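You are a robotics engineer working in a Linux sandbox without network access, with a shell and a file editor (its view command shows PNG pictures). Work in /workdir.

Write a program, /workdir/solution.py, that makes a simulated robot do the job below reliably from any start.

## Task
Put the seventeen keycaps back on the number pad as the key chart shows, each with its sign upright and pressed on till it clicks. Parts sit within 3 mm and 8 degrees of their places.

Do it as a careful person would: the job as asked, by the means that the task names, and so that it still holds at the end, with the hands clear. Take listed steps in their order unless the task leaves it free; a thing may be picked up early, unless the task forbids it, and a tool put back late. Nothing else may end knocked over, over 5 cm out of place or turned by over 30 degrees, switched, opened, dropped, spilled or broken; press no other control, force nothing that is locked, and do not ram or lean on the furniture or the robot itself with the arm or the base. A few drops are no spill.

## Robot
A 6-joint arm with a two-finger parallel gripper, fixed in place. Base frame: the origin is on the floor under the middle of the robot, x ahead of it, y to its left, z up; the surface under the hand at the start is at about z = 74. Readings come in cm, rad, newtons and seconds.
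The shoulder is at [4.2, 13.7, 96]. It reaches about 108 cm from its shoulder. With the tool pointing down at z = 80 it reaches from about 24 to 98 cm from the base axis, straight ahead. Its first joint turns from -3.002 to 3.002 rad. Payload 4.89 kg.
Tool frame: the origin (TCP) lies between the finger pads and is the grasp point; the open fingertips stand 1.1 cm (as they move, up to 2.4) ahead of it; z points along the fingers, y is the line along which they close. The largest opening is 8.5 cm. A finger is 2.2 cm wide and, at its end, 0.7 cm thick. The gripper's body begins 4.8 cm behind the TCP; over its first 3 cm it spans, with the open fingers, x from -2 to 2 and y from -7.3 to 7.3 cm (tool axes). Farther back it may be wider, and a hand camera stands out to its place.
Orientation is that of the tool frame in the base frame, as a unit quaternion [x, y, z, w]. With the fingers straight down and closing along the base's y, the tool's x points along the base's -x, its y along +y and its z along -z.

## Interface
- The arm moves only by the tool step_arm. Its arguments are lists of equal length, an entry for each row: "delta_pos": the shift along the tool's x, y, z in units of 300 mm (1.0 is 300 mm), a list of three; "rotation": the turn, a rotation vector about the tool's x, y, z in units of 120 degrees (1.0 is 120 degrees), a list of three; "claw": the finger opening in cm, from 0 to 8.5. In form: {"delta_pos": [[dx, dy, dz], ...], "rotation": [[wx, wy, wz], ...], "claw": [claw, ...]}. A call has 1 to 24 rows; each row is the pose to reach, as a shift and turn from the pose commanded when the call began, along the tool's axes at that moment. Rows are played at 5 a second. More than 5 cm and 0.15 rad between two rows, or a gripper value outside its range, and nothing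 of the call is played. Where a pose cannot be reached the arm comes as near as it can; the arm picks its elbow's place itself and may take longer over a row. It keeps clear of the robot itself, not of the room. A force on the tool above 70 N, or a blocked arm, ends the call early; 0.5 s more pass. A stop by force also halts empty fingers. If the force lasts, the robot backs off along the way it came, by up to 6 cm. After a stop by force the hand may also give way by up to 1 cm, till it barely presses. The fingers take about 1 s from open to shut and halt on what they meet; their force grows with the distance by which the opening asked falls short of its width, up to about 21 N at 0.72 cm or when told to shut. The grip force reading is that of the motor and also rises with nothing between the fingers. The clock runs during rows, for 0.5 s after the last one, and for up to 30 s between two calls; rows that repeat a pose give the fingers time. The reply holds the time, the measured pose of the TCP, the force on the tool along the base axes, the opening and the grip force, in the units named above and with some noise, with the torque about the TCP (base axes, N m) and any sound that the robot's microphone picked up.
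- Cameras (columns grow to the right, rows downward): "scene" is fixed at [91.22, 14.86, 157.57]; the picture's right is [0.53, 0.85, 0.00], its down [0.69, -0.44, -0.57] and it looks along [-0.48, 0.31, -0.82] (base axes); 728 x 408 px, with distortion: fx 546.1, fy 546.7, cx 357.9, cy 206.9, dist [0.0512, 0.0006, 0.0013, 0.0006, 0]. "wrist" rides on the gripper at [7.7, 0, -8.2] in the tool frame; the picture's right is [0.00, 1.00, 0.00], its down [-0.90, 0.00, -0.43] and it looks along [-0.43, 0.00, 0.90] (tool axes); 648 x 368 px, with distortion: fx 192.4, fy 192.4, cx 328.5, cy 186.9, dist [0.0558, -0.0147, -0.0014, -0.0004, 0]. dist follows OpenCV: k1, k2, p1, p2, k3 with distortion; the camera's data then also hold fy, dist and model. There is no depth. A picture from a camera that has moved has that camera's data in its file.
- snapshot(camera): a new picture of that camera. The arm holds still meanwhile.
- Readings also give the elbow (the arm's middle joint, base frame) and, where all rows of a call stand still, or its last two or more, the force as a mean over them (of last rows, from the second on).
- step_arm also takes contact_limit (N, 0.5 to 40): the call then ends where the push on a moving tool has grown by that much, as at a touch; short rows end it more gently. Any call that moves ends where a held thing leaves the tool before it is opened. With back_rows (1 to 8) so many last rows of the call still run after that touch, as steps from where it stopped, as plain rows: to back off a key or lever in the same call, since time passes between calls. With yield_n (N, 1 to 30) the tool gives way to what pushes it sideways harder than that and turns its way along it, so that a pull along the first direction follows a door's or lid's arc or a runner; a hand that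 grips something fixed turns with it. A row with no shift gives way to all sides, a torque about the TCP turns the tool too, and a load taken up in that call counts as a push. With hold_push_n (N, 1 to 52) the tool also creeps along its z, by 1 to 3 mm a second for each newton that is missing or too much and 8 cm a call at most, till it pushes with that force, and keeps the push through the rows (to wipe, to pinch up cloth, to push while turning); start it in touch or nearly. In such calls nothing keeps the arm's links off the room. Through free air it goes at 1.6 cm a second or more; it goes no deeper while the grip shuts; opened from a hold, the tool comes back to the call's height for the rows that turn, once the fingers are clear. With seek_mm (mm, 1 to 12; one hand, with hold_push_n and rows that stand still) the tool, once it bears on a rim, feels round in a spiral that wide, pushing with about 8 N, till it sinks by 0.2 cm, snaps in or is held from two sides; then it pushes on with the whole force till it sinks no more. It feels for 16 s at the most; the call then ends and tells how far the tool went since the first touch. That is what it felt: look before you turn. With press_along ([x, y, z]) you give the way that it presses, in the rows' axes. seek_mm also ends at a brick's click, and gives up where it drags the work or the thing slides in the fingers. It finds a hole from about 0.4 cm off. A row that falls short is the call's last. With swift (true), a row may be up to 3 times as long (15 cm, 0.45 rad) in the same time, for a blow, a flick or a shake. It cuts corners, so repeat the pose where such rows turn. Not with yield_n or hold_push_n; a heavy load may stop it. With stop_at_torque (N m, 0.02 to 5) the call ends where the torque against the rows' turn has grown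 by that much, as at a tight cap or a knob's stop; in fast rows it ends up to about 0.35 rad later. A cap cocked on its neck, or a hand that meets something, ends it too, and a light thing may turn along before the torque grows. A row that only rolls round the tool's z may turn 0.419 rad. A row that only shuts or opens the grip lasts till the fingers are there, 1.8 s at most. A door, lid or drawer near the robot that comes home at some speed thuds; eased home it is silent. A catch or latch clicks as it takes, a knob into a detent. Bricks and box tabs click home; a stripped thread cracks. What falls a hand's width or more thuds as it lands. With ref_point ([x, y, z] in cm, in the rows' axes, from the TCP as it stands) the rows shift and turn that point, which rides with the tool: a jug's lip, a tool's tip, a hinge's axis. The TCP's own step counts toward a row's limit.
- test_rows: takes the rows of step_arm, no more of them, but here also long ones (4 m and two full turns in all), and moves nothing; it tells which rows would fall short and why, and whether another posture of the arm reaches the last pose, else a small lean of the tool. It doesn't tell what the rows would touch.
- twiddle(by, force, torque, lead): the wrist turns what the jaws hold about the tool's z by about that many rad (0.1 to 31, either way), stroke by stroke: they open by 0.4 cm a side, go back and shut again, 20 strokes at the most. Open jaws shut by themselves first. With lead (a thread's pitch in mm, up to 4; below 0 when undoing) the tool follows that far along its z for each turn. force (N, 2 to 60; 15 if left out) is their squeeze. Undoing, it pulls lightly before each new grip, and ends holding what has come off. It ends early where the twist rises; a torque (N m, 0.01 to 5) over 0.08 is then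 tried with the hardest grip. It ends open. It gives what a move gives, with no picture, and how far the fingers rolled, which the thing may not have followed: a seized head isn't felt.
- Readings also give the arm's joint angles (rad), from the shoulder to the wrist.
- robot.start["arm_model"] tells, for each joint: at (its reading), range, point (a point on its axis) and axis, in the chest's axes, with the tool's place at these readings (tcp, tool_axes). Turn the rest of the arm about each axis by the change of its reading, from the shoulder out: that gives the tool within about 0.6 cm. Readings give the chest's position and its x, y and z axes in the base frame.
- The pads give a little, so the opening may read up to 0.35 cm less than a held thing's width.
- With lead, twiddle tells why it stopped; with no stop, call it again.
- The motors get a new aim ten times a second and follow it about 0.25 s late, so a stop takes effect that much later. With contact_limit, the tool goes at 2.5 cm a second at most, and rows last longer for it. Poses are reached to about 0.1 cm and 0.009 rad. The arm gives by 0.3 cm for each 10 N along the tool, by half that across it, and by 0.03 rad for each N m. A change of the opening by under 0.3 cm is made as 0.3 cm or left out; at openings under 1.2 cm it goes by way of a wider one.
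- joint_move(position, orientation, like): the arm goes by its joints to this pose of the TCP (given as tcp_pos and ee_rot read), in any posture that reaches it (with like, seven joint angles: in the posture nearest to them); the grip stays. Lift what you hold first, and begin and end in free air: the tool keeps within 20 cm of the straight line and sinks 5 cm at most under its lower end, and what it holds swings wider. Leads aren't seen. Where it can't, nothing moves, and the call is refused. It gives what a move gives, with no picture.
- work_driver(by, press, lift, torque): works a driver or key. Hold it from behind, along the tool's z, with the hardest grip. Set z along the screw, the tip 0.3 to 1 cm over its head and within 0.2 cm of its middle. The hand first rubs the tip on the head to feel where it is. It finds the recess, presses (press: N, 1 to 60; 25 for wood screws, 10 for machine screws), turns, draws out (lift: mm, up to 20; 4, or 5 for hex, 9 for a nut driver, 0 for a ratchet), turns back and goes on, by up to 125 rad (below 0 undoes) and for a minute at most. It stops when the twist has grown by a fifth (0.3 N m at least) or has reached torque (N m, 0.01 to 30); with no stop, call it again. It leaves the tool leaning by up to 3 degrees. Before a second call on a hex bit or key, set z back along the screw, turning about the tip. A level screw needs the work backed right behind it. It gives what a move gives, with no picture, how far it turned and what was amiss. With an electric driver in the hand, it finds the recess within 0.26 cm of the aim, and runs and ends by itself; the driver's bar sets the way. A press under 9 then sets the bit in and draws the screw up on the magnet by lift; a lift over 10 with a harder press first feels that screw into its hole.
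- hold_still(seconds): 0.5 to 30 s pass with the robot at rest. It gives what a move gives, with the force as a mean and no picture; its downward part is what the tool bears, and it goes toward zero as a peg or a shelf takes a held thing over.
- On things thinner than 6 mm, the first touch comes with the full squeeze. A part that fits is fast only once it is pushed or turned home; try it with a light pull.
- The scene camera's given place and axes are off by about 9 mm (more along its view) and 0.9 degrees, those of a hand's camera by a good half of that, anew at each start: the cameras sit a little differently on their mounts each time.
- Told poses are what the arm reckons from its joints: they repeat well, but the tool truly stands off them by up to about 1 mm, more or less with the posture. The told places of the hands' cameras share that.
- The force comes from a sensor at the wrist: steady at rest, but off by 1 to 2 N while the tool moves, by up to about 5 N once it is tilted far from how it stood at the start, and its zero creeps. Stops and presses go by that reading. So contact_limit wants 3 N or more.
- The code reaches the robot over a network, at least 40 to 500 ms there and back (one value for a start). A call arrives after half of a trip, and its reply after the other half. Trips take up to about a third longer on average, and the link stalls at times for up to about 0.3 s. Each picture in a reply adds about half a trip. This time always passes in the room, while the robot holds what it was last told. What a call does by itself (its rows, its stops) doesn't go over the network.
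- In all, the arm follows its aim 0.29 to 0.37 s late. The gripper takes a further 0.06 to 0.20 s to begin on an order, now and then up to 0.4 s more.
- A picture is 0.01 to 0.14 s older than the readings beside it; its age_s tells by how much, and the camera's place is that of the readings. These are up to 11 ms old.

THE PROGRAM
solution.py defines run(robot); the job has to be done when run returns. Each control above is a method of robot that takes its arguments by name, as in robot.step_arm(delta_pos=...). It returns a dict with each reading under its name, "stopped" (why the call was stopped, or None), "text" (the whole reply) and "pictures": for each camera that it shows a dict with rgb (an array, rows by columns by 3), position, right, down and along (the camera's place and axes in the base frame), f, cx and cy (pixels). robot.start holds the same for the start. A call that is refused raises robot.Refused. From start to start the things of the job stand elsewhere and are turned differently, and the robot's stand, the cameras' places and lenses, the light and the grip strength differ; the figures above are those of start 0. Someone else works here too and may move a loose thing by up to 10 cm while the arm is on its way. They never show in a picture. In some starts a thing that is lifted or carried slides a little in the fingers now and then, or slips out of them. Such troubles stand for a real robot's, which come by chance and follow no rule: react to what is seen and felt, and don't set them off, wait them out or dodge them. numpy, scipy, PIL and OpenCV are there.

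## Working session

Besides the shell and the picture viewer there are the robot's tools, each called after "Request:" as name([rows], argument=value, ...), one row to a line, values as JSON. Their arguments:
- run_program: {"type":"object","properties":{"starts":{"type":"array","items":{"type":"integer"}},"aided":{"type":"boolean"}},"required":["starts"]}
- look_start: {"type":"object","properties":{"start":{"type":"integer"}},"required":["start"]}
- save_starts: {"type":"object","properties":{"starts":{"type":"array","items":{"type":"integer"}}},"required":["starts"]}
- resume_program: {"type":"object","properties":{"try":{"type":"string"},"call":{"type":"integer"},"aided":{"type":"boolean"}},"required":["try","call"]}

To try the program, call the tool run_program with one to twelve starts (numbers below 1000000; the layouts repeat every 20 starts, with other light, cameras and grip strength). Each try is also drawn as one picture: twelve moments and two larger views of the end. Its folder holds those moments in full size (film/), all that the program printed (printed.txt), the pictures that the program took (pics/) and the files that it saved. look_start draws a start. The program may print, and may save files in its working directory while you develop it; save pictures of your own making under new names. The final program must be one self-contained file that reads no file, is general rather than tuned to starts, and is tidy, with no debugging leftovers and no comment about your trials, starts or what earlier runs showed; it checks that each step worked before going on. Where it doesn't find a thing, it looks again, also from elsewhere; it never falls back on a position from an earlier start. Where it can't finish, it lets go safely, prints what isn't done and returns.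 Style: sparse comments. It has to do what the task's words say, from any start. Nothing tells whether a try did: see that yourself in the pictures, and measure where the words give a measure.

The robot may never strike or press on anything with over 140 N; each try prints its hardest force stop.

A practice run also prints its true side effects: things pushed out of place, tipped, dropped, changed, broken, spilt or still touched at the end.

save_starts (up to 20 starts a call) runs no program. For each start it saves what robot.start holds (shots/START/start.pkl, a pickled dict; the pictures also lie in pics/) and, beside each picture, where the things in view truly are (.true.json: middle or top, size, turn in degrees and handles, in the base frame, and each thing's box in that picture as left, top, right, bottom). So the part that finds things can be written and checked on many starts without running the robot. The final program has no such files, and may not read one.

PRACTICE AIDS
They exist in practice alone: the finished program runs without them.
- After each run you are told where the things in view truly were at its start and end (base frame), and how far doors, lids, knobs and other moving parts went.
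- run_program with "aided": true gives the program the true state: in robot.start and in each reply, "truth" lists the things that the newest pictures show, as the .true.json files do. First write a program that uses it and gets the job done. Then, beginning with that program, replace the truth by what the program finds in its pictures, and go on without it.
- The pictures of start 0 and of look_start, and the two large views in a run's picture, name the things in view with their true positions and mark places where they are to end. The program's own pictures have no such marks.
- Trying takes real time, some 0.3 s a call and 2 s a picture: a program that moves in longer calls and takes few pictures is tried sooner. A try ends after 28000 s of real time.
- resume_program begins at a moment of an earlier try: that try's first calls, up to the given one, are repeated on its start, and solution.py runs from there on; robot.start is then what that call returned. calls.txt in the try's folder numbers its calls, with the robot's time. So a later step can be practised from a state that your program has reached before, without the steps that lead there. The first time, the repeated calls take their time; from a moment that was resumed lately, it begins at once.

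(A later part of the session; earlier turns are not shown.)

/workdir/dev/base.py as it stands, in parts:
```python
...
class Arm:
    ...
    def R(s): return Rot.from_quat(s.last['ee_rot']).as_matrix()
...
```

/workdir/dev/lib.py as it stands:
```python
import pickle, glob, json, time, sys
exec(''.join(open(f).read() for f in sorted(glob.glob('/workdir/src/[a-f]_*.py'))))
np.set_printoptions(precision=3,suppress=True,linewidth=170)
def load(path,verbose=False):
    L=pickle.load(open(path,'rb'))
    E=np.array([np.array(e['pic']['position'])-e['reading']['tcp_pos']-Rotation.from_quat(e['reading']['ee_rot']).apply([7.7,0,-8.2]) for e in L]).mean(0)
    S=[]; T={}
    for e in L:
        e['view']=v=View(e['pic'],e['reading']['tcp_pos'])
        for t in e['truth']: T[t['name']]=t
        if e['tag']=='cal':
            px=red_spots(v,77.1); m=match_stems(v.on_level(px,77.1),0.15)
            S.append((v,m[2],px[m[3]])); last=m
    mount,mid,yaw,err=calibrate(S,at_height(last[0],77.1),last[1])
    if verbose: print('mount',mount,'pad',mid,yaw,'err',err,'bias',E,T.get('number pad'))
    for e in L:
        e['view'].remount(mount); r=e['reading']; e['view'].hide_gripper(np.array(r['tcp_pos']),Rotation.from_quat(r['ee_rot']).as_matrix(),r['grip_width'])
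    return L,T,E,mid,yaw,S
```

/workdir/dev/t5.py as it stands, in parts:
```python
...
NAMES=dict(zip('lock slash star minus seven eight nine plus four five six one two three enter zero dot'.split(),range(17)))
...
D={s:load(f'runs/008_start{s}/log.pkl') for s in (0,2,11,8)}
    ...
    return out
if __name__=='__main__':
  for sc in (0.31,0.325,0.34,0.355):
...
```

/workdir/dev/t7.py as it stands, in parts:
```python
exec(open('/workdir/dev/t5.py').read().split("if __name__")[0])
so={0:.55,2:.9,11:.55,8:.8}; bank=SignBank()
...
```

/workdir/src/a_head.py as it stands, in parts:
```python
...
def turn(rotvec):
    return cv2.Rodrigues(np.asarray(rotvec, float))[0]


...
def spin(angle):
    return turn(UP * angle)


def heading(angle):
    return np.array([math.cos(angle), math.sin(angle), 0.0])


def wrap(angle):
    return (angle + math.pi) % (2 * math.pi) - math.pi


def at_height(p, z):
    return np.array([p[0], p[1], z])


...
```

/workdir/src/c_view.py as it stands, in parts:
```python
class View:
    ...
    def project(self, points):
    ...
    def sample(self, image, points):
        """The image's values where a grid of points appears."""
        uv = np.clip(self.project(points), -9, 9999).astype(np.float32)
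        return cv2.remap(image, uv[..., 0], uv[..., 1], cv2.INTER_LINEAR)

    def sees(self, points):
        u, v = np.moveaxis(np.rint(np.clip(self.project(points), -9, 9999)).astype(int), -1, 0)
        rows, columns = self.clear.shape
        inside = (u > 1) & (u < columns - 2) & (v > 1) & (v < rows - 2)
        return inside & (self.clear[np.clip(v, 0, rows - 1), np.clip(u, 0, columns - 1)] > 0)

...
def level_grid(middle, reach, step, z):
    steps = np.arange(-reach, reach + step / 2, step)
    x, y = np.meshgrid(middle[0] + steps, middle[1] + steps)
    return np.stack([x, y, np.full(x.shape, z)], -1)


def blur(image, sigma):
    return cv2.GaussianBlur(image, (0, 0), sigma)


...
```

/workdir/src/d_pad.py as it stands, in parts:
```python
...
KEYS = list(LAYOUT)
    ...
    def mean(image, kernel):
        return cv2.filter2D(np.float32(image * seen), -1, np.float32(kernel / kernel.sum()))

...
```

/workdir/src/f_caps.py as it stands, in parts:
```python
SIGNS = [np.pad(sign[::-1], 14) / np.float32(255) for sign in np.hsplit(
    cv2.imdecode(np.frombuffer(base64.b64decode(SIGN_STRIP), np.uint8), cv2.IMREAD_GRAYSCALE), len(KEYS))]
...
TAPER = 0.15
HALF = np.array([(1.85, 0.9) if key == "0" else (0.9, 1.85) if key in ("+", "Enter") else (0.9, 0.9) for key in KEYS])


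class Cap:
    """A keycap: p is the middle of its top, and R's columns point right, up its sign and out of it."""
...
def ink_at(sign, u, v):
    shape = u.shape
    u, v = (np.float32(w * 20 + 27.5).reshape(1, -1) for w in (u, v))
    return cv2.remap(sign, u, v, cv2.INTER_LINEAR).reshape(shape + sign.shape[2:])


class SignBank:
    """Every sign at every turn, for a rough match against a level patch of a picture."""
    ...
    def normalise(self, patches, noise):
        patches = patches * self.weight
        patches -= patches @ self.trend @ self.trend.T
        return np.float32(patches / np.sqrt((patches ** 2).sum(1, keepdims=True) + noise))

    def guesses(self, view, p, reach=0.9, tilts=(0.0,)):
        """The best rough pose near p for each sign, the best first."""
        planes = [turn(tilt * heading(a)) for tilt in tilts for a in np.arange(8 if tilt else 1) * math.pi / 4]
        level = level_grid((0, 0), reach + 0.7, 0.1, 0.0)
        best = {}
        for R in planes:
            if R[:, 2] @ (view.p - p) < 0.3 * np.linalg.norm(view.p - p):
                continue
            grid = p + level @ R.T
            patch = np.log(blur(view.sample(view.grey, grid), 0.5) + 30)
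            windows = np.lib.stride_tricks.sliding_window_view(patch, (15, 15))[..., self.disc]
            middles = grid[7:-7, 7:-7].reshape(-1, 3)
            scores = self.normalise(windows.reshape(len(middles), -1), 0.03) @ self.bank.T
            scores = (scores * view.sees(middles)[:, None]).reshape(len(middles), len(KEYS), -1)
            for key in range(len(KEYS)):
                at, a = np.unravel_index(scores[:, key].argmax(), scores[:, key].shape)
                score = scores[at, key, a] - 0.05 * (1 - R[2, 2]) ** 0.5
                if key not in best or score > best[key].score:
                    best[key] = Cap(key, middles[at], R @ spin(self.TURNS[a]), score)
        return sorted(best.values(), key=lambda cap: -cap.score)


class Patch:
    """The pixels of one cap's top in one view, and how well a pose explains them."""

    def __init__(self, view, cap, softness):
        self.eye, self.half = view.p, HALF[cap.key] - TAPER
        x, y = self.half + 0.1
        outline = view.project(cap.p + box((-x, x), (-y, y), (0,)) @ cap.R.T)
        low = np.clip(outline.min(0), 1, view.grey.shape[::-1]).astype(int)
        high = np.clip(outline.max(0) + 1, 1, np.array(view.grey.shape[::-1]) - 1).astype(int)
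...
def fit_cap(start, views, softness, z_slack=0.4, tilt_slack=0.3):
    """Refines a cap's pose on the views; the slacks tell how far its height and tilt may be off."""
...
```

View /workdir/start0/pics/000_scene.png

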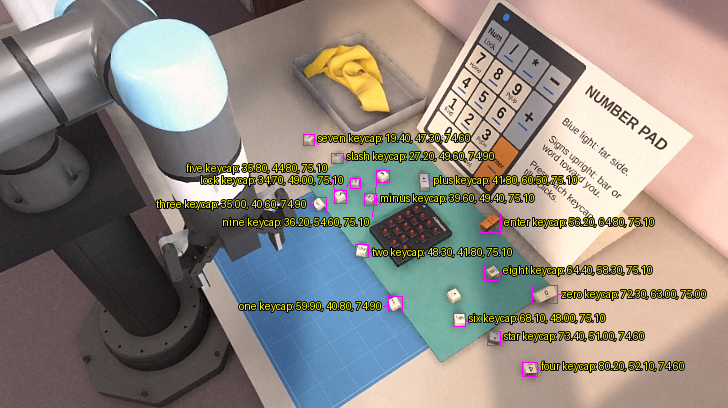

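```bash
cd /workdir; cat dev/show.py; ls runs/008_start2/pics | head -60; ls v; python3 - <<'E'
import pickle
L=pickle.load(open('runs/008_start2/log.pkl','rb'))
for i,e in enumerate(L): print(i,e['tag'],e['reading']['tcp_pos'])
print(L[0]['truth'][:2])
print(L[0]['pic'].keys())
E
```

```text
import pickle, numpy as np, cv2
from scipy.spatial.transform import Rotation as Rot
np.set_printoptions(precision=2,suppress=True,linewidth=170)
rows=[]
for s in (0,2,11,8):
    L=pickle.load(open(f'runs/008_start{s}/log.pkl','rb'))
    E=np.array([np.array(e['pic']['position'])-e['reading']['tcp_pos']-Rot.from_quat(e['reading']['ee_rot']).apply([7.7,0,-8.2]) for e in L])
    print(s,'cam-tcp offset',E.mean(0),E.std(0),np.abs(E-E.mean(0)).max(0))
    if s==0: print(E[:14].T)
    rows.append(np.hstack([L[i]['pic']['rgb'][...,::-1] for i in (1,9,22)]))
cv2.imwrite('v/a.png',np.vstack(rows))
000_scene.json
000_scene.png
000_wrist.json
000_wrist.png
002_wrist.json
002_wrist.png
005_wrist.json
005_wrist.png
007_wrist.json
007_wrist.png
009_wrist.json
009_wrist.png
012_wrist.json
012_wrist.png
017_wrist.json
017_wrist.png
020_wrist.json
020_wrist.png
022_wrist.json
022_wrist.png
025_wrist.json
025_wrist.png
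027_wrist.json
027_wrist.png
029_wrist.json
029_wrist.png
032_wrist.json
032_wrist.png
035_wrist.json
035_wrist.png
037_wrist.json
037_wrist.png
040_wrist.json
040_wrist.png
042_wrist.json
042_wrist.png
044_wrist.json
044_wrist.png
047_wrist.json
047_wrist.png
049_wrist.json
049_wrist.png
051_wrist.json
051_wrist.png
054_wrist.json
054_wrist.png
056_wrist.json
056_wrist.png
058_wrist.json
058_wrist.png
061_wrist.json
061_wrist.png
063_wrist.json
063_wrist.png
065_wrist.json
065_wrist.png
068_wrist.json
068_wrist.png
070_wrist.json
070_wrist.png
a.png
b.png
c.png
chart14.npy
chart7.npy
chartgeo14.pkl
chartgeo7.pkl
ink_chart.npy
sc0.png
sc1.png
sc2.png
sc3.png
0 high [48.54, 48.9, 100.0]
1 chart [48.69, 50.94, 92.02]
2 cal [48.58, 54.82, 82.02]
3 cal [48.58, 58.0, 85.92]
4 cal [45.67, 53.38, 82.01]
5 cal [47.93, 51.04, 81.99]
6 cal [51.52, 53.42, 82.0]
7 cal [51.17, 55.94, 84.0]
8 survey [48.61, 62.89, 85.99]
9 survey [24.65, 62.89, 85.94]
10 survey [24.6, 48.91, 85.91]
11 survey [72.61, 48.84, 86.11]
12 survey [72.62, 36.91, 85.96]
13 survey [48.58, 36.85, 86.03]
14 survey [24.59, 36.79, 86.03]
15 look seven keycap [14.96, 50.49, 80.51]
16 look seven keycap [23.04, 46.5, 80.52]
17 look slash keycap [20.77, 45.35, 80.52]
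18 look slash keycap [28.65, 41.27, 80.41]
19 look eight keycap [24.96, 59.7, 80.59]
20 look eight keycap [33.14, 55.64, 80.53]
21 look zero keycap [25.59, 62.25, 80.55]
22 look zero keycap [33.65, 62.18, 80.42]
23 look nine keycap [33.72, 58.43, 80.6]
24 look nine keycap [41.7, 54.4, 80.48]
25 look two keycap [36.76, 54.99, 80.48]
26 look two keycap [44.81, 50.99, 80.5]
27 look three keycap [41.71, 45.65, 80.55]
28 look three keycap [49.66, 41.55, 80.42]
29 look lock keycap [45.71, 46.58, 80.53]
30 look lock keycap [53.74, 42.62, 80.53]
31 look minus keycap [51.55, 45.08, 80.52]
32 look minus keycap [59.68, 41.13, 80.45]
33 look five keycap [54.15, 49.52, 80.47]
34 look five keycap [62.18, 45.48, 80.44]
35 look plus keycap [55.55, 64.11, 80.51]
36 look plus keycap [63.58, 64.11, 80.54]
37 look enter keycap [59.79, 63.01, 80.52]
38 look enter keycap [67.84, 62.97, 80.4]
39 look six keycap [61.3, 45.73, 80.43]
40 look six keycap [69.4, 41.71, 80.53]
41 look star keycap [68.62, 58.83, 80.44]
42 look star keycap [76.88, 54.78, 80.47]
43 look four keycap [73.06, 54.92, 80.49]
44 look four keycap [80.94, 50.87, 80.58]
[{'name': 'lock keycap', 'centre': [49.7, 41.6, 75.1], 'size': [1.8, 1.8, 1.2], 'yaw': 95.0, 'tilt': 0, 'foot_top_z': [74.5, 75.6]}, {'name': 'slash keycap', 'centre': [24.7, 40.3, 74.6], 'size': [1.8, 1.8, 1.2], 'yaw': -23.0, 'tilt': 0, 'foot_top_z': [74.0, 75.1]}]
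dict_keys(['position', 'right', 'down', 'along', 'f', 'cx', 'cy', 'fy', 'dist', 'model', 'age_s', 'rgb'])
```

```bash
cd /workdir; python3 - <<'E'
import pickle, numpy as np, cv2
rows=[]
for s in (0,2,11):
    L=pickle.load(open(f'runs/008_start{s}/log.pkl','rb'))
    rows.append(np.hstack([L[i]['pic']['rgb'][...,::-1] for i in (9,13,21)]))
cv2.imwrite('v/a.png',np.vstack(rows))
E
```

```text
(no output)
```

View /workdir/v/a.png

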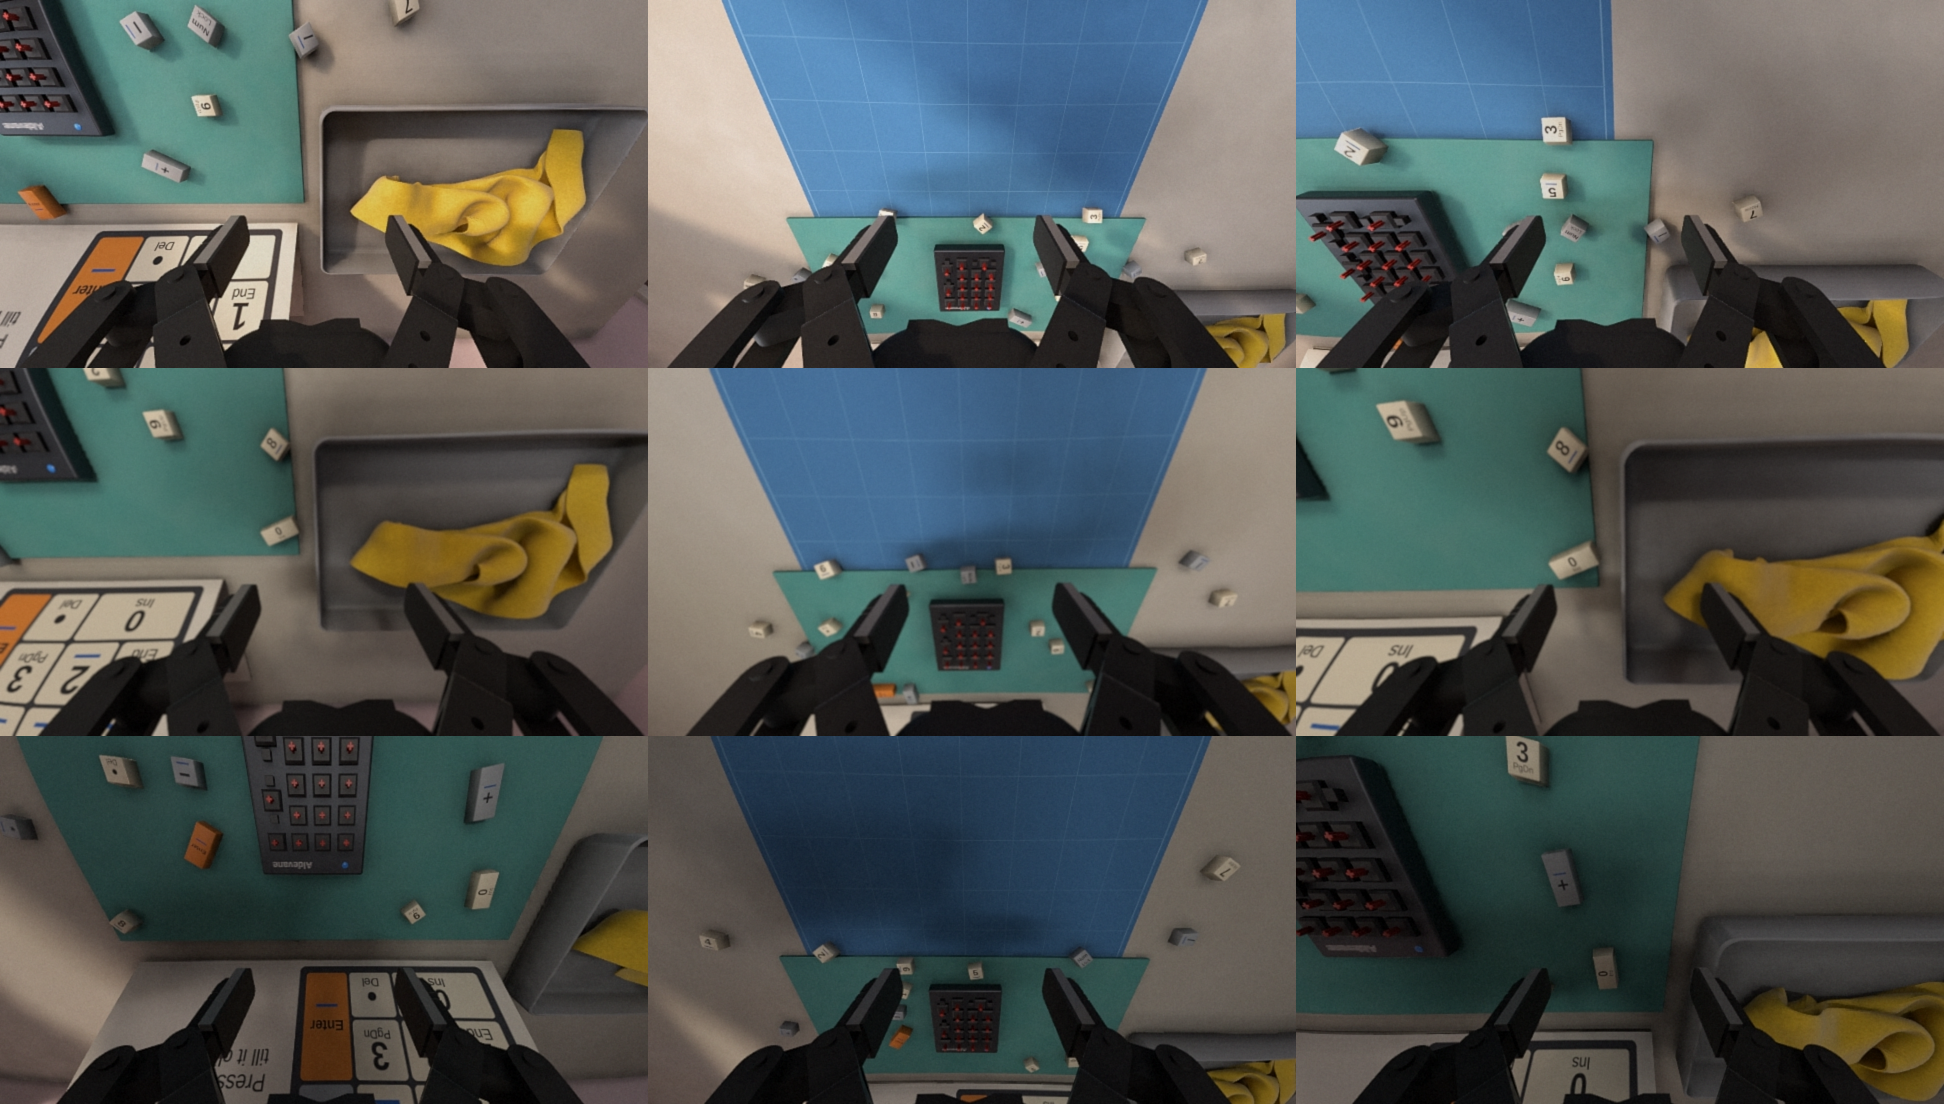

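```bash
cd /workdir; cat dev/base.py | sed -n 1,70p; python3 - <<'E'
import pickle, numpy as np
np.set_printoptions(precision=2,suppress=True,linewidth=170)
print([ (np.round(pickle.load(open(f'shots/{s}/start.pkl','rb'))['tcp_pos']).tolist()) for s in range(20)])
m=pickle.load(open('shots/0/start.pkl','rb'))['arm_model']
print(np.array(m['point']), np.array(m['axis']), m['tcp'])
E
cat > dev/t8.py <<'E'
exec(open('/workdir/dev/t5.py').read().split("if __name__")[0])
so={0:.55,2:.9,11:.55,8:.8}; bank=SignBank()
for s,(L,T,E,mid,yaw,S) in D.items():
    out=[]
    for n,t in T.items():
        V=[e['view'] for e in L if e['tag']=='look '+n]
        if len(V)<2: continue
        c=np.array(t['centre']); c[2]+=.57; k=NAMES[n.split()[0]]
        G=bank.guesses(V[0],c,0.6,(0,0.4))
        F=sorted([fit_cap(g,V,so[s],0.3,0.2) for g in G],key=lambda c:-c.score)
        f=F[0]
        flips=[fit_cap(Cap(f.key,f.p,f.R@spin(a)),V,so[s],.3,.2).score for a in (math.pi,math.pi/2,-math.pi/2)]
        out.append('%s%s r%d %.2f/%.2f(%s)/%.2f'%(KEYS[k],'' if f.key==k else 'X',[g.key for g in G].index(k),f.score,F[1].score,KEYS[F[1].key],max(flips)))
    print(s,'; '.join(out))
E
python3 dev/t8.py; python3 -c "
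exec(open('/workdir/dev/lib.py').read())
cv2.imwrite('/workdir/v/a.png',cv2.resize(255-np.hstack([s[::-1][10:-10,10:-10]*255 for s in SIGNS]),None,fx=3,fy=3))"
```

```text
import math, pickle
import numpy as np, cv2
from scipy.spatial.transform import Rotation as Rot

def down(yaw, lean=0.0):
    """tool pointing down; yaw = direction from the camera to the fingers"""
    R = Rot.from_euler('z', yaw).as_matrix() @ np.diag([-1., 1., -1.])
    return R @ Rot.from_euler('y', lean).as_matrix()

class Arm:
    def __init__(s, robot):
        s.r = robot; s.last = robot.start; s.claw = 8.5; s.log=[]
        s.cp, s.cR = s.pos, s.R
    @property
    def pos(s): return np.array(s.last['tcp_pos'], float)
    @property
    def R(s): return Rot.from_quat(s.last['ee_rot']).as_matrix()
    def move(s, p, R=None, claw=None, step=4.0, hold=0, **kw):
        if R is None: R = s.cR
        if claw is not None: s.claw = claw
        p=np.array(p,float)
        while True:
            d = s.cR.T @ (p - s.cp); w = Rot.from_matrix(s.cR.T @ R).as_rotvec()
            n = max(1, math.ceil(np.linalg.norm(d)/step), math.ceil(np.linalg.norm(w)/0.14))
            m = min(n, 24-hold)
            fr = [(i+1)/n for i in range(m)]; fr += [fr[-1]]*hold
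            s.last = s.r.step_arm(delta_pos=[list(d*f/30) for f in fr], rotation=[list(w*f/(2*np.pi/3)) for f in fr], claw=[s.claw]*len(fr), **kw)
            if s.last['stopped']:
                s.cp, s.cR = s.pos, s.R; return s.last
            s.cp = s.cp + s.cR @ d*fr[-1]; s.cR = s.cR @ Rot.from_rotvec(w*fr[-1]).as_matrix()
            if m == n: return s.last
    def snap(s, cam='wrist', tag=''):
        r = s.r.snapshot(camera=cam)
        s.log.append((tag, r)); 
        return r
    def save(s): pickle.dump(s.log, open('log.pkl','wb'))

def brief(r, tag=''):
    extra=[l for l in r['text'].split('\n') if not l.startswith(('t:','tcp_pos','ee_rot','contact_force','moment','grip_w','grasp_f','joint','elbow','chest','mean force'))]
    print(tag, r['t'], r['tcp_pos'], r.get('mean force', r['contact_force']), r['grip_width'], r['grasp_force'], extra if extra else '')
def tr(r,name):
    return [t for t in r['truth'] if t['name'].startswith(name)]
KEY=dict(lock=(0,0),slash=(1,0),star=(2,0),minus=(3,0),seven=(0,1),eight=(1,1),nine=(2,1),plus=(3,1.5),four=(0,2),five=(1,2),six=(2,2),one=(0,3),two=(1,3),three=(2,3),enter=(3,3.5),zero=(.5,4),dot=(2,4))
OFF=np.array([0.05,0.11])
def stem(n): return np.array([50+(KEY[n][0]-1.5)*1.905,50.7+(2-KEY[n][1])*1.905])+OFF
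def pick(a,n,depth):
    for k in range(3):
        t=tr(a.snap(),n)[0]; c=np.array(t['centre'][:2])+OFF; top=t['foot_top_z'][0]+1.15
        q=round(t['yaw']/90); y=np.radians(90+t['yaw']-90*q)
        a.move([*c,81],down(y),claw=3.0,hold=1)
        a.move([*c,top+2.43-depth],hold=2)
        brief(a.move(a.cp,claw=0,hold=4),'grip')
        brief(a.move([*c,81.5],hold=1),'lift')
        r=a.move([*stem(n),81.5],down(np.radians(90-90*q)),hold=2); brief(r,'over')
        if r['grip_width']>1: return True
        a.move([50,50,86],claw=3.0)
[[56.0, 20.0, 104.0], [17.0, 44.0, 107.0], [53.0, 17.0, 100.0], [46.0, 34.0, 99.0], [53.0, 18.0, 108.0], [29.0, 49.0, 104.0], [-5.0, -56.0, 108.0], [28.0, 51.0, 101.0], [15.0, 53.0, 100.0], [23.0, 42.0, 99.0], [43.0, 23.0, 108.0], [11.0, -61.0, 101.0], [-14.0, 44.0, 109.0], [56.0, 18.0, 108.0], [29.0, 57.0, 106.0], [34.0, -37.0, 109.0], [-6.0, 60.0, 109.0], [45.0, 34.0, 99.0], [31.0, 38.0, 104.0], [56.0, 7.0, 100.0]]
[[ 6.    0.    0.  ]
 [ 4.25 13.69  0.  ]
 [ 4.25 13.69  0.  ]
 [10.3   1.26 42.27]
 [47.93  6.07 32.4 ]
 [46.32 18.67 32.4 ]
 [56.24 19.94 22.41]] [[ 0.    0.    1.  ]
 [-0.13  0.99  0.  ]
 [ 0.    0.    0.  ]
 [-0.13  0.99  0.  ]
 [ 0.13 -0.99  0.  ]
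 [-0.99 -0.13 -0.  ]
 [ 0.    0.   -1.  ]] [56.25, 19.94, 8.2]
0 Num Lock r0 0.90/0.32(1)/0.00; / r0 0.89/0.58(1)/0.25; * r0 0.91/0.72(.)/0.23; - r0 0.92/0.47(1)/0.01; 7 r0 0.94/0.62(/)/0.28; 8X r0 0.84/0.77(5)/0.37; 9 r0 0.92/0.67(3)/0.20; 5 r0 0.91/0.56(3)/0.26; 6 r0 0.89/0.81(8)/0.30; 1 r0 0.82/0.51(7)/0.24; 2 r0 0.92/0.63(3)/0.21; 3 r0 0.90/0.65(9)/0.27; + r0 0.92/0.59(-)/0.19; EnterX r0 0.68/0.58(Enter)/0.00
2 Num Lock r0 0.92/0.44(-)/0.01; / r0 0.88/0.61(4)/0.54; * r0 0.93/0.57(.)/0.27; - r0 0.93/0.57(9)/0.01; 7 r0 0.95/0.69(/)/0.34; 8 r0 0.93/0.87(6)/0.37; 9 r0 0.96/0.74(3)/0.27; 4 r0 0.96/0.70(8)/0.28; 5 r0 0.93/0.82(6)/0.32; 6 r0 0.96/0.87(8)/0.48; 2 r0 0.95/0.71(7)/0.33; 3 r0 0.95/0.74(9)/0.35; + r0 0.84/0.71(.)/0.21; Enter r0 0.84/0.80(Num Lock)/0.16; 0 r0 0.87/0.81(9)/0.38
11 Num Lock r0 0.84/0.35(3)/0.02; / r0 0.89/0.63(1)/0.24; * r0 0.84/0.57(.)/0.19; - r0 0.92/0.50(1)/0.01; 7 r0 0.94/0.64(/)/0.30; 8 r0 0.91/0.83(6)/0.36; 9 r0 0.93/0.69(3)/0.20; 4 r0 0.93/0.60(6)/0.21; 5 r0 0.94/0.81(6)/0.28; 6 r1 0.92/0.82(8)/0.31; 1 r0 0.92/0.58(3)/0.18; 2 r0 0.88/0.58(3)/0.16; 3 r0 0.93/0.69(9)/0.28; + r0 0.80/0.53(-)/0.08; Enter r0 0.82/0.52(-)/0.00; 0 r0 0.86/0.73(9)/0.23
8 Num Lock r0 0.88/0.30(3)/0.02; / r0 0.90/0.58(1)/0.28; * r0 0.84/0.51(.)/0.22; - r0 0.93/0.49(Num Lock)/0.01; 7 r0 0.89/0.60(/)/0.31; 8 r0 0.92/0.84(6)/0.49; 9 r0 0.92/0.77(8)/0.21; 5 r0 0.83/0.75(6)/0.26; 6 r0 0.94/0.88(8)/0.52; 1 r0 0.83/0.50(3)/0.23; 2 r0 0.93/0.68(7)/0.28; 3 r0 0.84/0.67(9)/0.31; + r0 0.81/0.65(.)/0.14; Enter r0 0.82/0.54(Num Lock)/0.00; 0 r0 0.81/0.77(9)/0.29[ WARN:0@0.546] global loadsave.cpp:1063 imwrite_ Unsupported depth image for selected encoder is fallbacked to CV_8U.
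```

View /workdir/v/a.png

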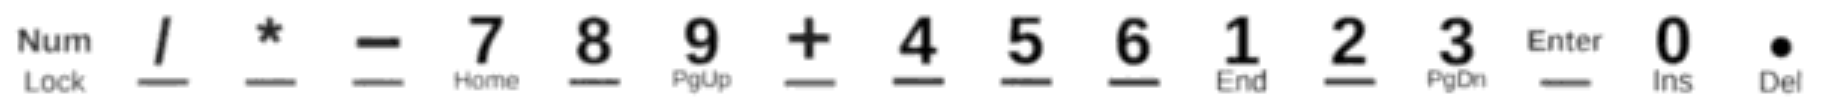

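```bash
cd /workdir; cat > dev/t9.py <<'E'
exec(open('/workdir/dev/t5.py').read().split("if __name__")[0])
so={0:.55,2:.9,11:.55,8:.8}; bank=SignBank()
tiles=[]
for s,n in ((0,'eight'),(0,'enter'),(0,'one'),(8,'zero'),(8,'five'),(2,'enter'),(11,'plus'),(8,'star')):
    L,T,E,mid,yaw,S=D[s]; t=T[n+' keycap']
    V=[e['view'] for e in L if e['tag']=='look '+n+' keycap']
    c=np.array(t['centre']); c[2]+=.57; k=NAMES[n]
    G=bank.guesses(V[0],c,0.6,(0,0.4))
    f=[fit_cap(g,V,so[s],0.3,0.2) for g in G if g.key==k][0]
    f2=fit_cap(f,V,so[s],0.3,0.2)
    print(s,n,t['tilt'],t['yaw'],f.p-c,np.degrees([f.tilt,f.yaw]),f.score,f2.p-c,np.degrees([f2.tilt,f2.yaw]),f2.score)
    col=[]
    for v in V:
        u=v.project(c).astype(int); im=cv2.getRectSubPix(v.rgb,(60,60),(float(u[0]),float(u[1])))
        im=cv2.resize(im,None,fx=4,fy=4,interpolation=cv2.INTER_CUBIC)
        x,y=HALF[k]-TAPER
        o=(v.project(f2.p+np.array([[-x,-y,0],[x,-y,0],[x,y,0],[-x,y,0]])@f2.R.T)-u+29.5+.5)*4-.5
        im=np.uint8(np.clip(im,0,255)).copy(); cv2.polylines(im,[np.int32(o)],True,(255,0,0),1); col.append(im)
    tiles.append(np.vstack(col))
cv2.imwrite('v/a.png',np.hstack(tiles)[...,::-1])
E
python3 dev/t9.py
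```

```text
0 eight 0 178.0 [ 0.015 -0.425  0.035] [ 2.479 -1.386] 0.6297887890549735 [ 0.015 -0.424  0.034] [ 2.599 -1.431] 0.6293036713080985
0 enter 0 -174.0 [ 0.03   0.086 -0.081] [   1.37 -174.62] 0.580714624615378 [ 0.032  0.084 -0.076] [   1.8   -174.786] 0.5835750513711166
0 one 22 77.0 [ 0.012 -0.178 -0.006] [13.024 72.207] 0.8195865859097496 [ 0.016 -0.191  0.025] [19.812 77.768] 0.8992294454004757
8 zero 0 -100.0 [-0.008 -0.032  0.031] [  2.158 -98.825] 0.8134012549942974 [-0.005 -0.037  0.039] [  2.018 -98.898] 0.8110810459735357
8 five 0 75.0 [0.036 0.01  0.047] [ 1.879 75.173] 0.8347487517961875 [0.039 0.011 0.044] [ 1.784 75.207] 0.8323478404683609
2 enter 0 -91.0 [ 0.044 -0.071 -0.073] [  0.526 -91.454] 0.841066558934949 [ 0.043 -0.063 -0.077] [  1.108 -91.73 ] 0.8312830259877465
11 plus 0 -171.0 [0.099 0.023 0.081] [   1.249 -171.164] 0.7968070938280107 [0.099 0.023 0.082] [   1.186 -171.143] 0.796360411123404
8 star 0 146.0 [ 0.013 -0.011  0.021] [  2.948 146.293] 0.8423483288055976 [ 0.013 -0.011  0.02 ] [  3.087 146.285] 0.8409823740635797
```

View /workdir/v/a.png

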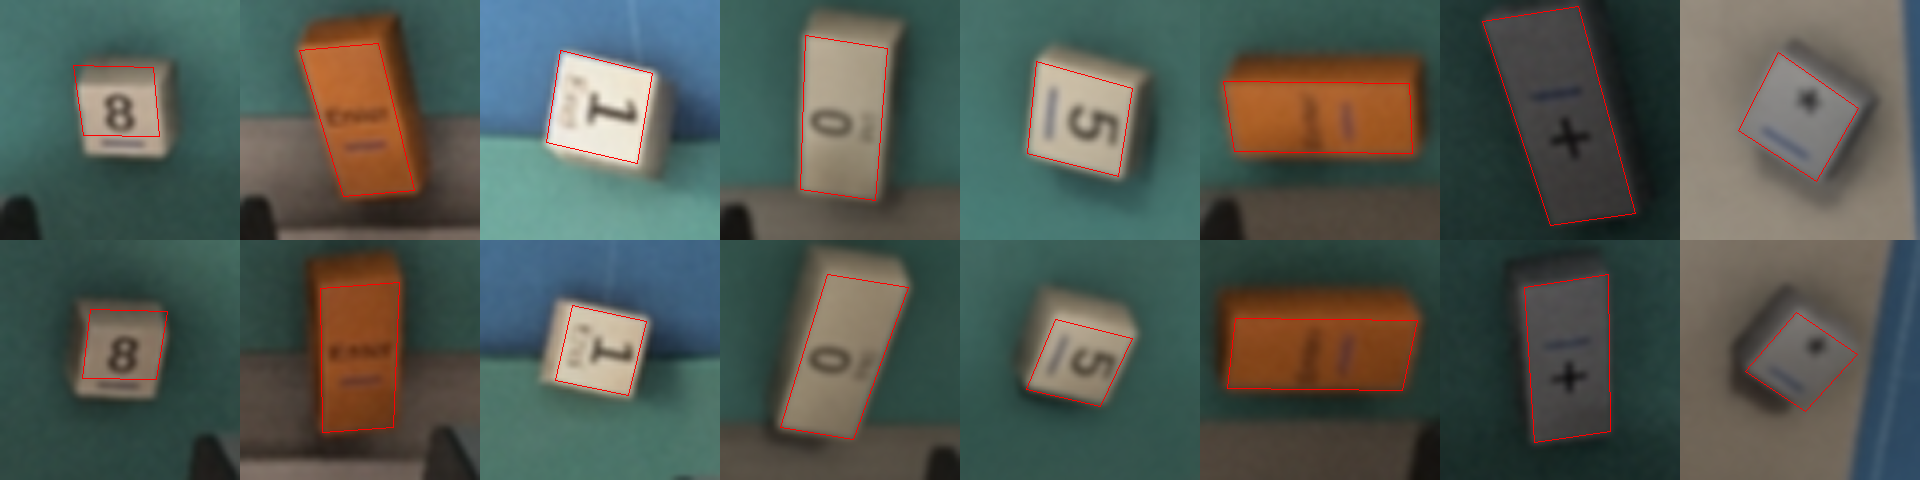

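```bash
cd /workdir; python3 - <<'E'
import re
s=open('src/f_caps.py').read()
s=s.replace('''HALF = np.array([(1.85, 0.9) if key == "0" else (0.9, 1.85) if key in ("+", "Enter") else (0.9, 0.9) for key in KEYS])
''','''HALF = np.array([(1.85, 0.9) if key == "0" else (0.9, 1.85) if key in ("+", "Enter") else (0.9, 0.9) for key in KEYS])
BARRED = [key in ("/", "*", "-", "8", "+", "4", "5", "6", "2", "Enter") for key in KEYS]
''')
old=s[s.index('    def guesses('):s.index('class Patch')]
new='''    def guesses(self, view, p, reach, tilts=(0.0, 0.4)):
        """The best rough poses near p, two for each sign, the best first."""
        planes = [turn(tilt * heading(a)) for tilt in tilts for a in np.arange(8 if tilt else 1) * math.pi / 4]
        level = level_grid((0, 0), round(reach, 1) + 0.7, 0.1, 0.0)
        found = []
        for R in planes:
            grid = p + level @ R.T
            patch = np.log(blur(view.sample(view.grey, grid), 0.5) + 30)
            windows = np.lib.stride_tricks.sliding_window_view(patch, (15, 15))[..., self.disc]
            middles = grid[7:-7, 7:-7].reshape(-1, 3)
            scores = self.normalise(windows.reshape(len(middles), -1), 0.03) @ self.bank.T
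            scores *= view.sees(middles)[:, None] * (R[:, 2] @ (view.p - p) > 0.3 * np.linalg.norm(view.p - p))
            found.append((scores.max(0) - 0.1 * (1 - R[2, 2]) ** 0.5, middles[scores.argmax(0)]))
        scores = np.array([score for score, _ in found]).reshape(len(planes), len(KEYS), -1)
        caps = []
        for key in range(len(KEYS)):
            for _ in range(2):
                plane, a = np.unravel_index(scores[:, key].argmax(), scores[:, key].shape)
                middle = found[plane][1][key * len(self.TURNS) + a]
                caps.append(Cap(key, middle, planes[plane] @ spin(self.TURNS[a]), scores[plane, key, a]))
                scores[:, key, abs(wrap(self.TURNS - self.TURNS[a])) < 0.8] = -1
        return sorted(caps, key=lambda cap: -cap.score)


'''
s=s.replace(old,new)
open('src/f_caps.py','w').write(s)
E
cat > dev/t10.py <<'E'
exec(open('/workdir/dev/t5.py').read().split("if __name__")[0])
so={0:.55,2:.9,11:.55,8:.8}; bank=SignBank()
def colours(cap,v):
    x,y=HALF[cap.key]-0.3
    u,w=np.meshgrid(np.linspace(-x,x,13),np.linspace(-y,y,13))
    top=np.log(v.sample(v.rgb,cap.p+np.dstack([u,w,0*u])@cap.R.T)+8).reshape(-1,3)
    ink=ink_at(blur(SIGNS[cap.key],2),u,w).ravel()
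    c=np.median(top[ink<=np.median(ink)+1e-3],0)
    u,w=np.meshgrid(np.linspace(-.25,.25,5),[-.53,-.48,-.43])
    bar=np.log(v.sample(v.rgb,cap.p+np.dstack([u,w,0*u])@cap.R.T)+8).reshape(-1,3).mean(0)-c
    return c[1]-c[0],c[2]-c[0],bar[2]-bar[0],np.exp(c[1])
print([ (np.argmax(SIGNS[k][:24,24:32].mean(1))-27.5)/20 for k in range(17) if BARRED[k]])
for s,(L,T,E,mid,yaw,S) in D.items():
    out=[]
    for n,t in T.items():
        V=[e['view'] for e in L if e['tag']=='look '+n]
        if len(V)<2: continue
        c=np.array(t['centre']); c[2]+=.57; k=NAMES[n.split()[0]]
        G=bank.guesses(V[0],c,0.6,(0,0.4))
        F=sorted([fit_cap(g,V,so[s],0.3,0.2) for g in G[:8]],key=lambda c:-c.score)
        f=F[0]
        out.append('%s%s r%d %.2f %s'%(KEYS[k],'' if f.key==k else 'X',[g.key for g in G].index(k),f.score,np.mean([colours(f,v) for v in V],0).round(2)))
    v=S[0][0]; b=np.log(v.sample(v.rgb,(at_height(mid,74.5)+np.array([[[7,-3,0],[-7,-3,0],[7,3,0],[-7,3,0]]])@spin(yaw).T))+8)[0]
    print(s,'board',np.median(b[:,1:]-b[:,:1],0),'; '.join(out))
E
python3 dev/t10.py
```

```text
[np.float64(-0.475), np.float64(-0.475), np.float64(-0.475), np.float64(-0.475), np.float64(-0.475), np.float64(-0.475), np.float64(-0.475), np.float64(-0.475), np.float64(-0.475), np.float64(-0.475)]
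0 board [0.383 0.3  ] Num Lock r0 0.90 [ -0.05  -0.07  -0.   183.46]; / r0 0.89 [ -0.05  -0.06   0.19 150.08]; * r0 0.91 [ -0.06  -0.06   0.19 115.26]; - r0 0.91 [ -0.05  -0.07   0.19 173.84]; 7 r0 0.94 [ -0.09  -0.2   -0.   180.83]; 8 r0 0.92 [ -0.11  -0.24   0.06 151.36]; 9 r0 0.92 [ -0.08  -0.21  -0.01 216.56]; 5 r0 0.91 [ -0.04  -0.13   0.1  227.15]; 6 r0 0.89 [ -0.07  -0.21   0.09 219.42]; 1 r0 0.82 [ -0.05  -0.15  -0.02 220.67]; 2 r0 0.92 [ -0.05  -0.12   0.07 223.96]; 3 r0 0.90 [ -0.05  -0.15  -0.06 217.6 ]; + r0 0.92 [ -0.06  -0.1    0.17 169.53]; EnterX r0 0.68 [-0.56 -1.21  0.34 93.94]
2 board [0.415 0.333] Num Lock r0 0.92 [ -0.02  -0.04  -0.   131.34]; / r0 0.88 [ -0.03  -0.05   0.16 124.24]; * r1 0.92 [-0.04 -0.08  0.17 99.35]; - r0 0.93 [ -0.02  -0.04   0.15 139.44]; 7 r0 0.95 [ -0.09  -0.23  -0.01 159.34]; 8 r0 0.93 [ -0.1   -0.25   0.12 152.24]; 9 r0 0.96 [ -0.09  -0.24  -0.02 160.29]; 4 r0 0.96 [ -0.11  -0.28   0.09 133.15]; 5 r0 0.93 [ -0.08  -0.23   0.11 168.16]; 6 r0 0.96 [ -0.09  -0.24   0.11 172.35]; 2 r0 0.95 [ -0.08  -0.23   0.11 162.88]; 3 r0 0.95 [ -0.09  -0.23  -0.   183.55]; + r0 0.84 [ -0.04  -0.09   0.13 108.99]; Enter r0 0.83 [-0.56 -1.35  0.54 87.81]; 0 r0 0.87 [ -0.1   -0.27   0.   133.78]
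11 board [0.398 0.35 ] Num Lock r0 0.84 [-0.01 -0.   -0.   80.46]; / r0 0.90 [-0.02 -0.01  0.2  75.14]; * r0 0.84 [-0.07 -0.07  0.2  69.47]; - r0 0.92 [-0.03 -0.03  0.2  77.04]; 7 r0 0.94 [-0.09 -0.23  0.   91.01]; 8 r0 0.91 [-0.13 -0.26  0.08 86.56]; 9 r0 0.93 [-0.09 -0.24 -0.   90.31]; 4 r0 0.93 [-0.12 -0.25  0.12 95.92]; 5 r0 0.94 [ -0.09  -0.23   0.11 102.86]; 6 r1 0.92 [ -0.09  -0.22   0.12 100.68]; 1 r0 0.92 [-0.1  -0.23  0.01 94.32]; 2 r0 0.88 [-0.08 -0.2   0.17 99.23]; 3 r0 0.93 [ -0.09  -0.22  -0.02 103.07]; + r0 0.80 [-0.03 -0.03  0.19 74.28]; Enter r0 0.81 [-0.58 -1.3   0.66 62.07]; 0 r0 0.86 [-0.1  -0.23 -0.02 90.31]
8 board [0.431 0.345] Num Lock r0 0.87 [ -0.01  -0.02   0.   127.54]; / r0 0.90 [ -0.01  -0.03   0.17 126.06]; * r0 0.84 [ -0.02  -0.04   0.16 122.57]; - r0 0.93 [ -0.01  -0.02   0.17 123.71]; 7 r0 0.89 [ -0.07  -0.21  -0.02 178.96]; 8 r0 0.92 [ -0.07  -0.22   0.08 157.98]; 9 r0 0.92 [ -0.07  -0.23  -0.01 154.88]; 5 r0 0.83 [ -0.07  -0.21   0.11 171.23]; 6 r0 0.94 [ -0.09  -0.25   0.08 133.72]; 1 r0 0.84 [ -0.07  -0.21  -0.01 165.09]; 2 r0 0.93 [ -0.07  -0.2    0.12 180.44]; 3 r0 0.84 [ -0.07  -0.21  -0.01 157.51]; + r0 0.81 [ -0.02  -0.03   0.16 108.82]; Enter r0 0.84 [-0.53 -1.26  0.61 94.29]; 0 r0 0.81 [ -0.08  -0.25  -0.01 149.01]
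```

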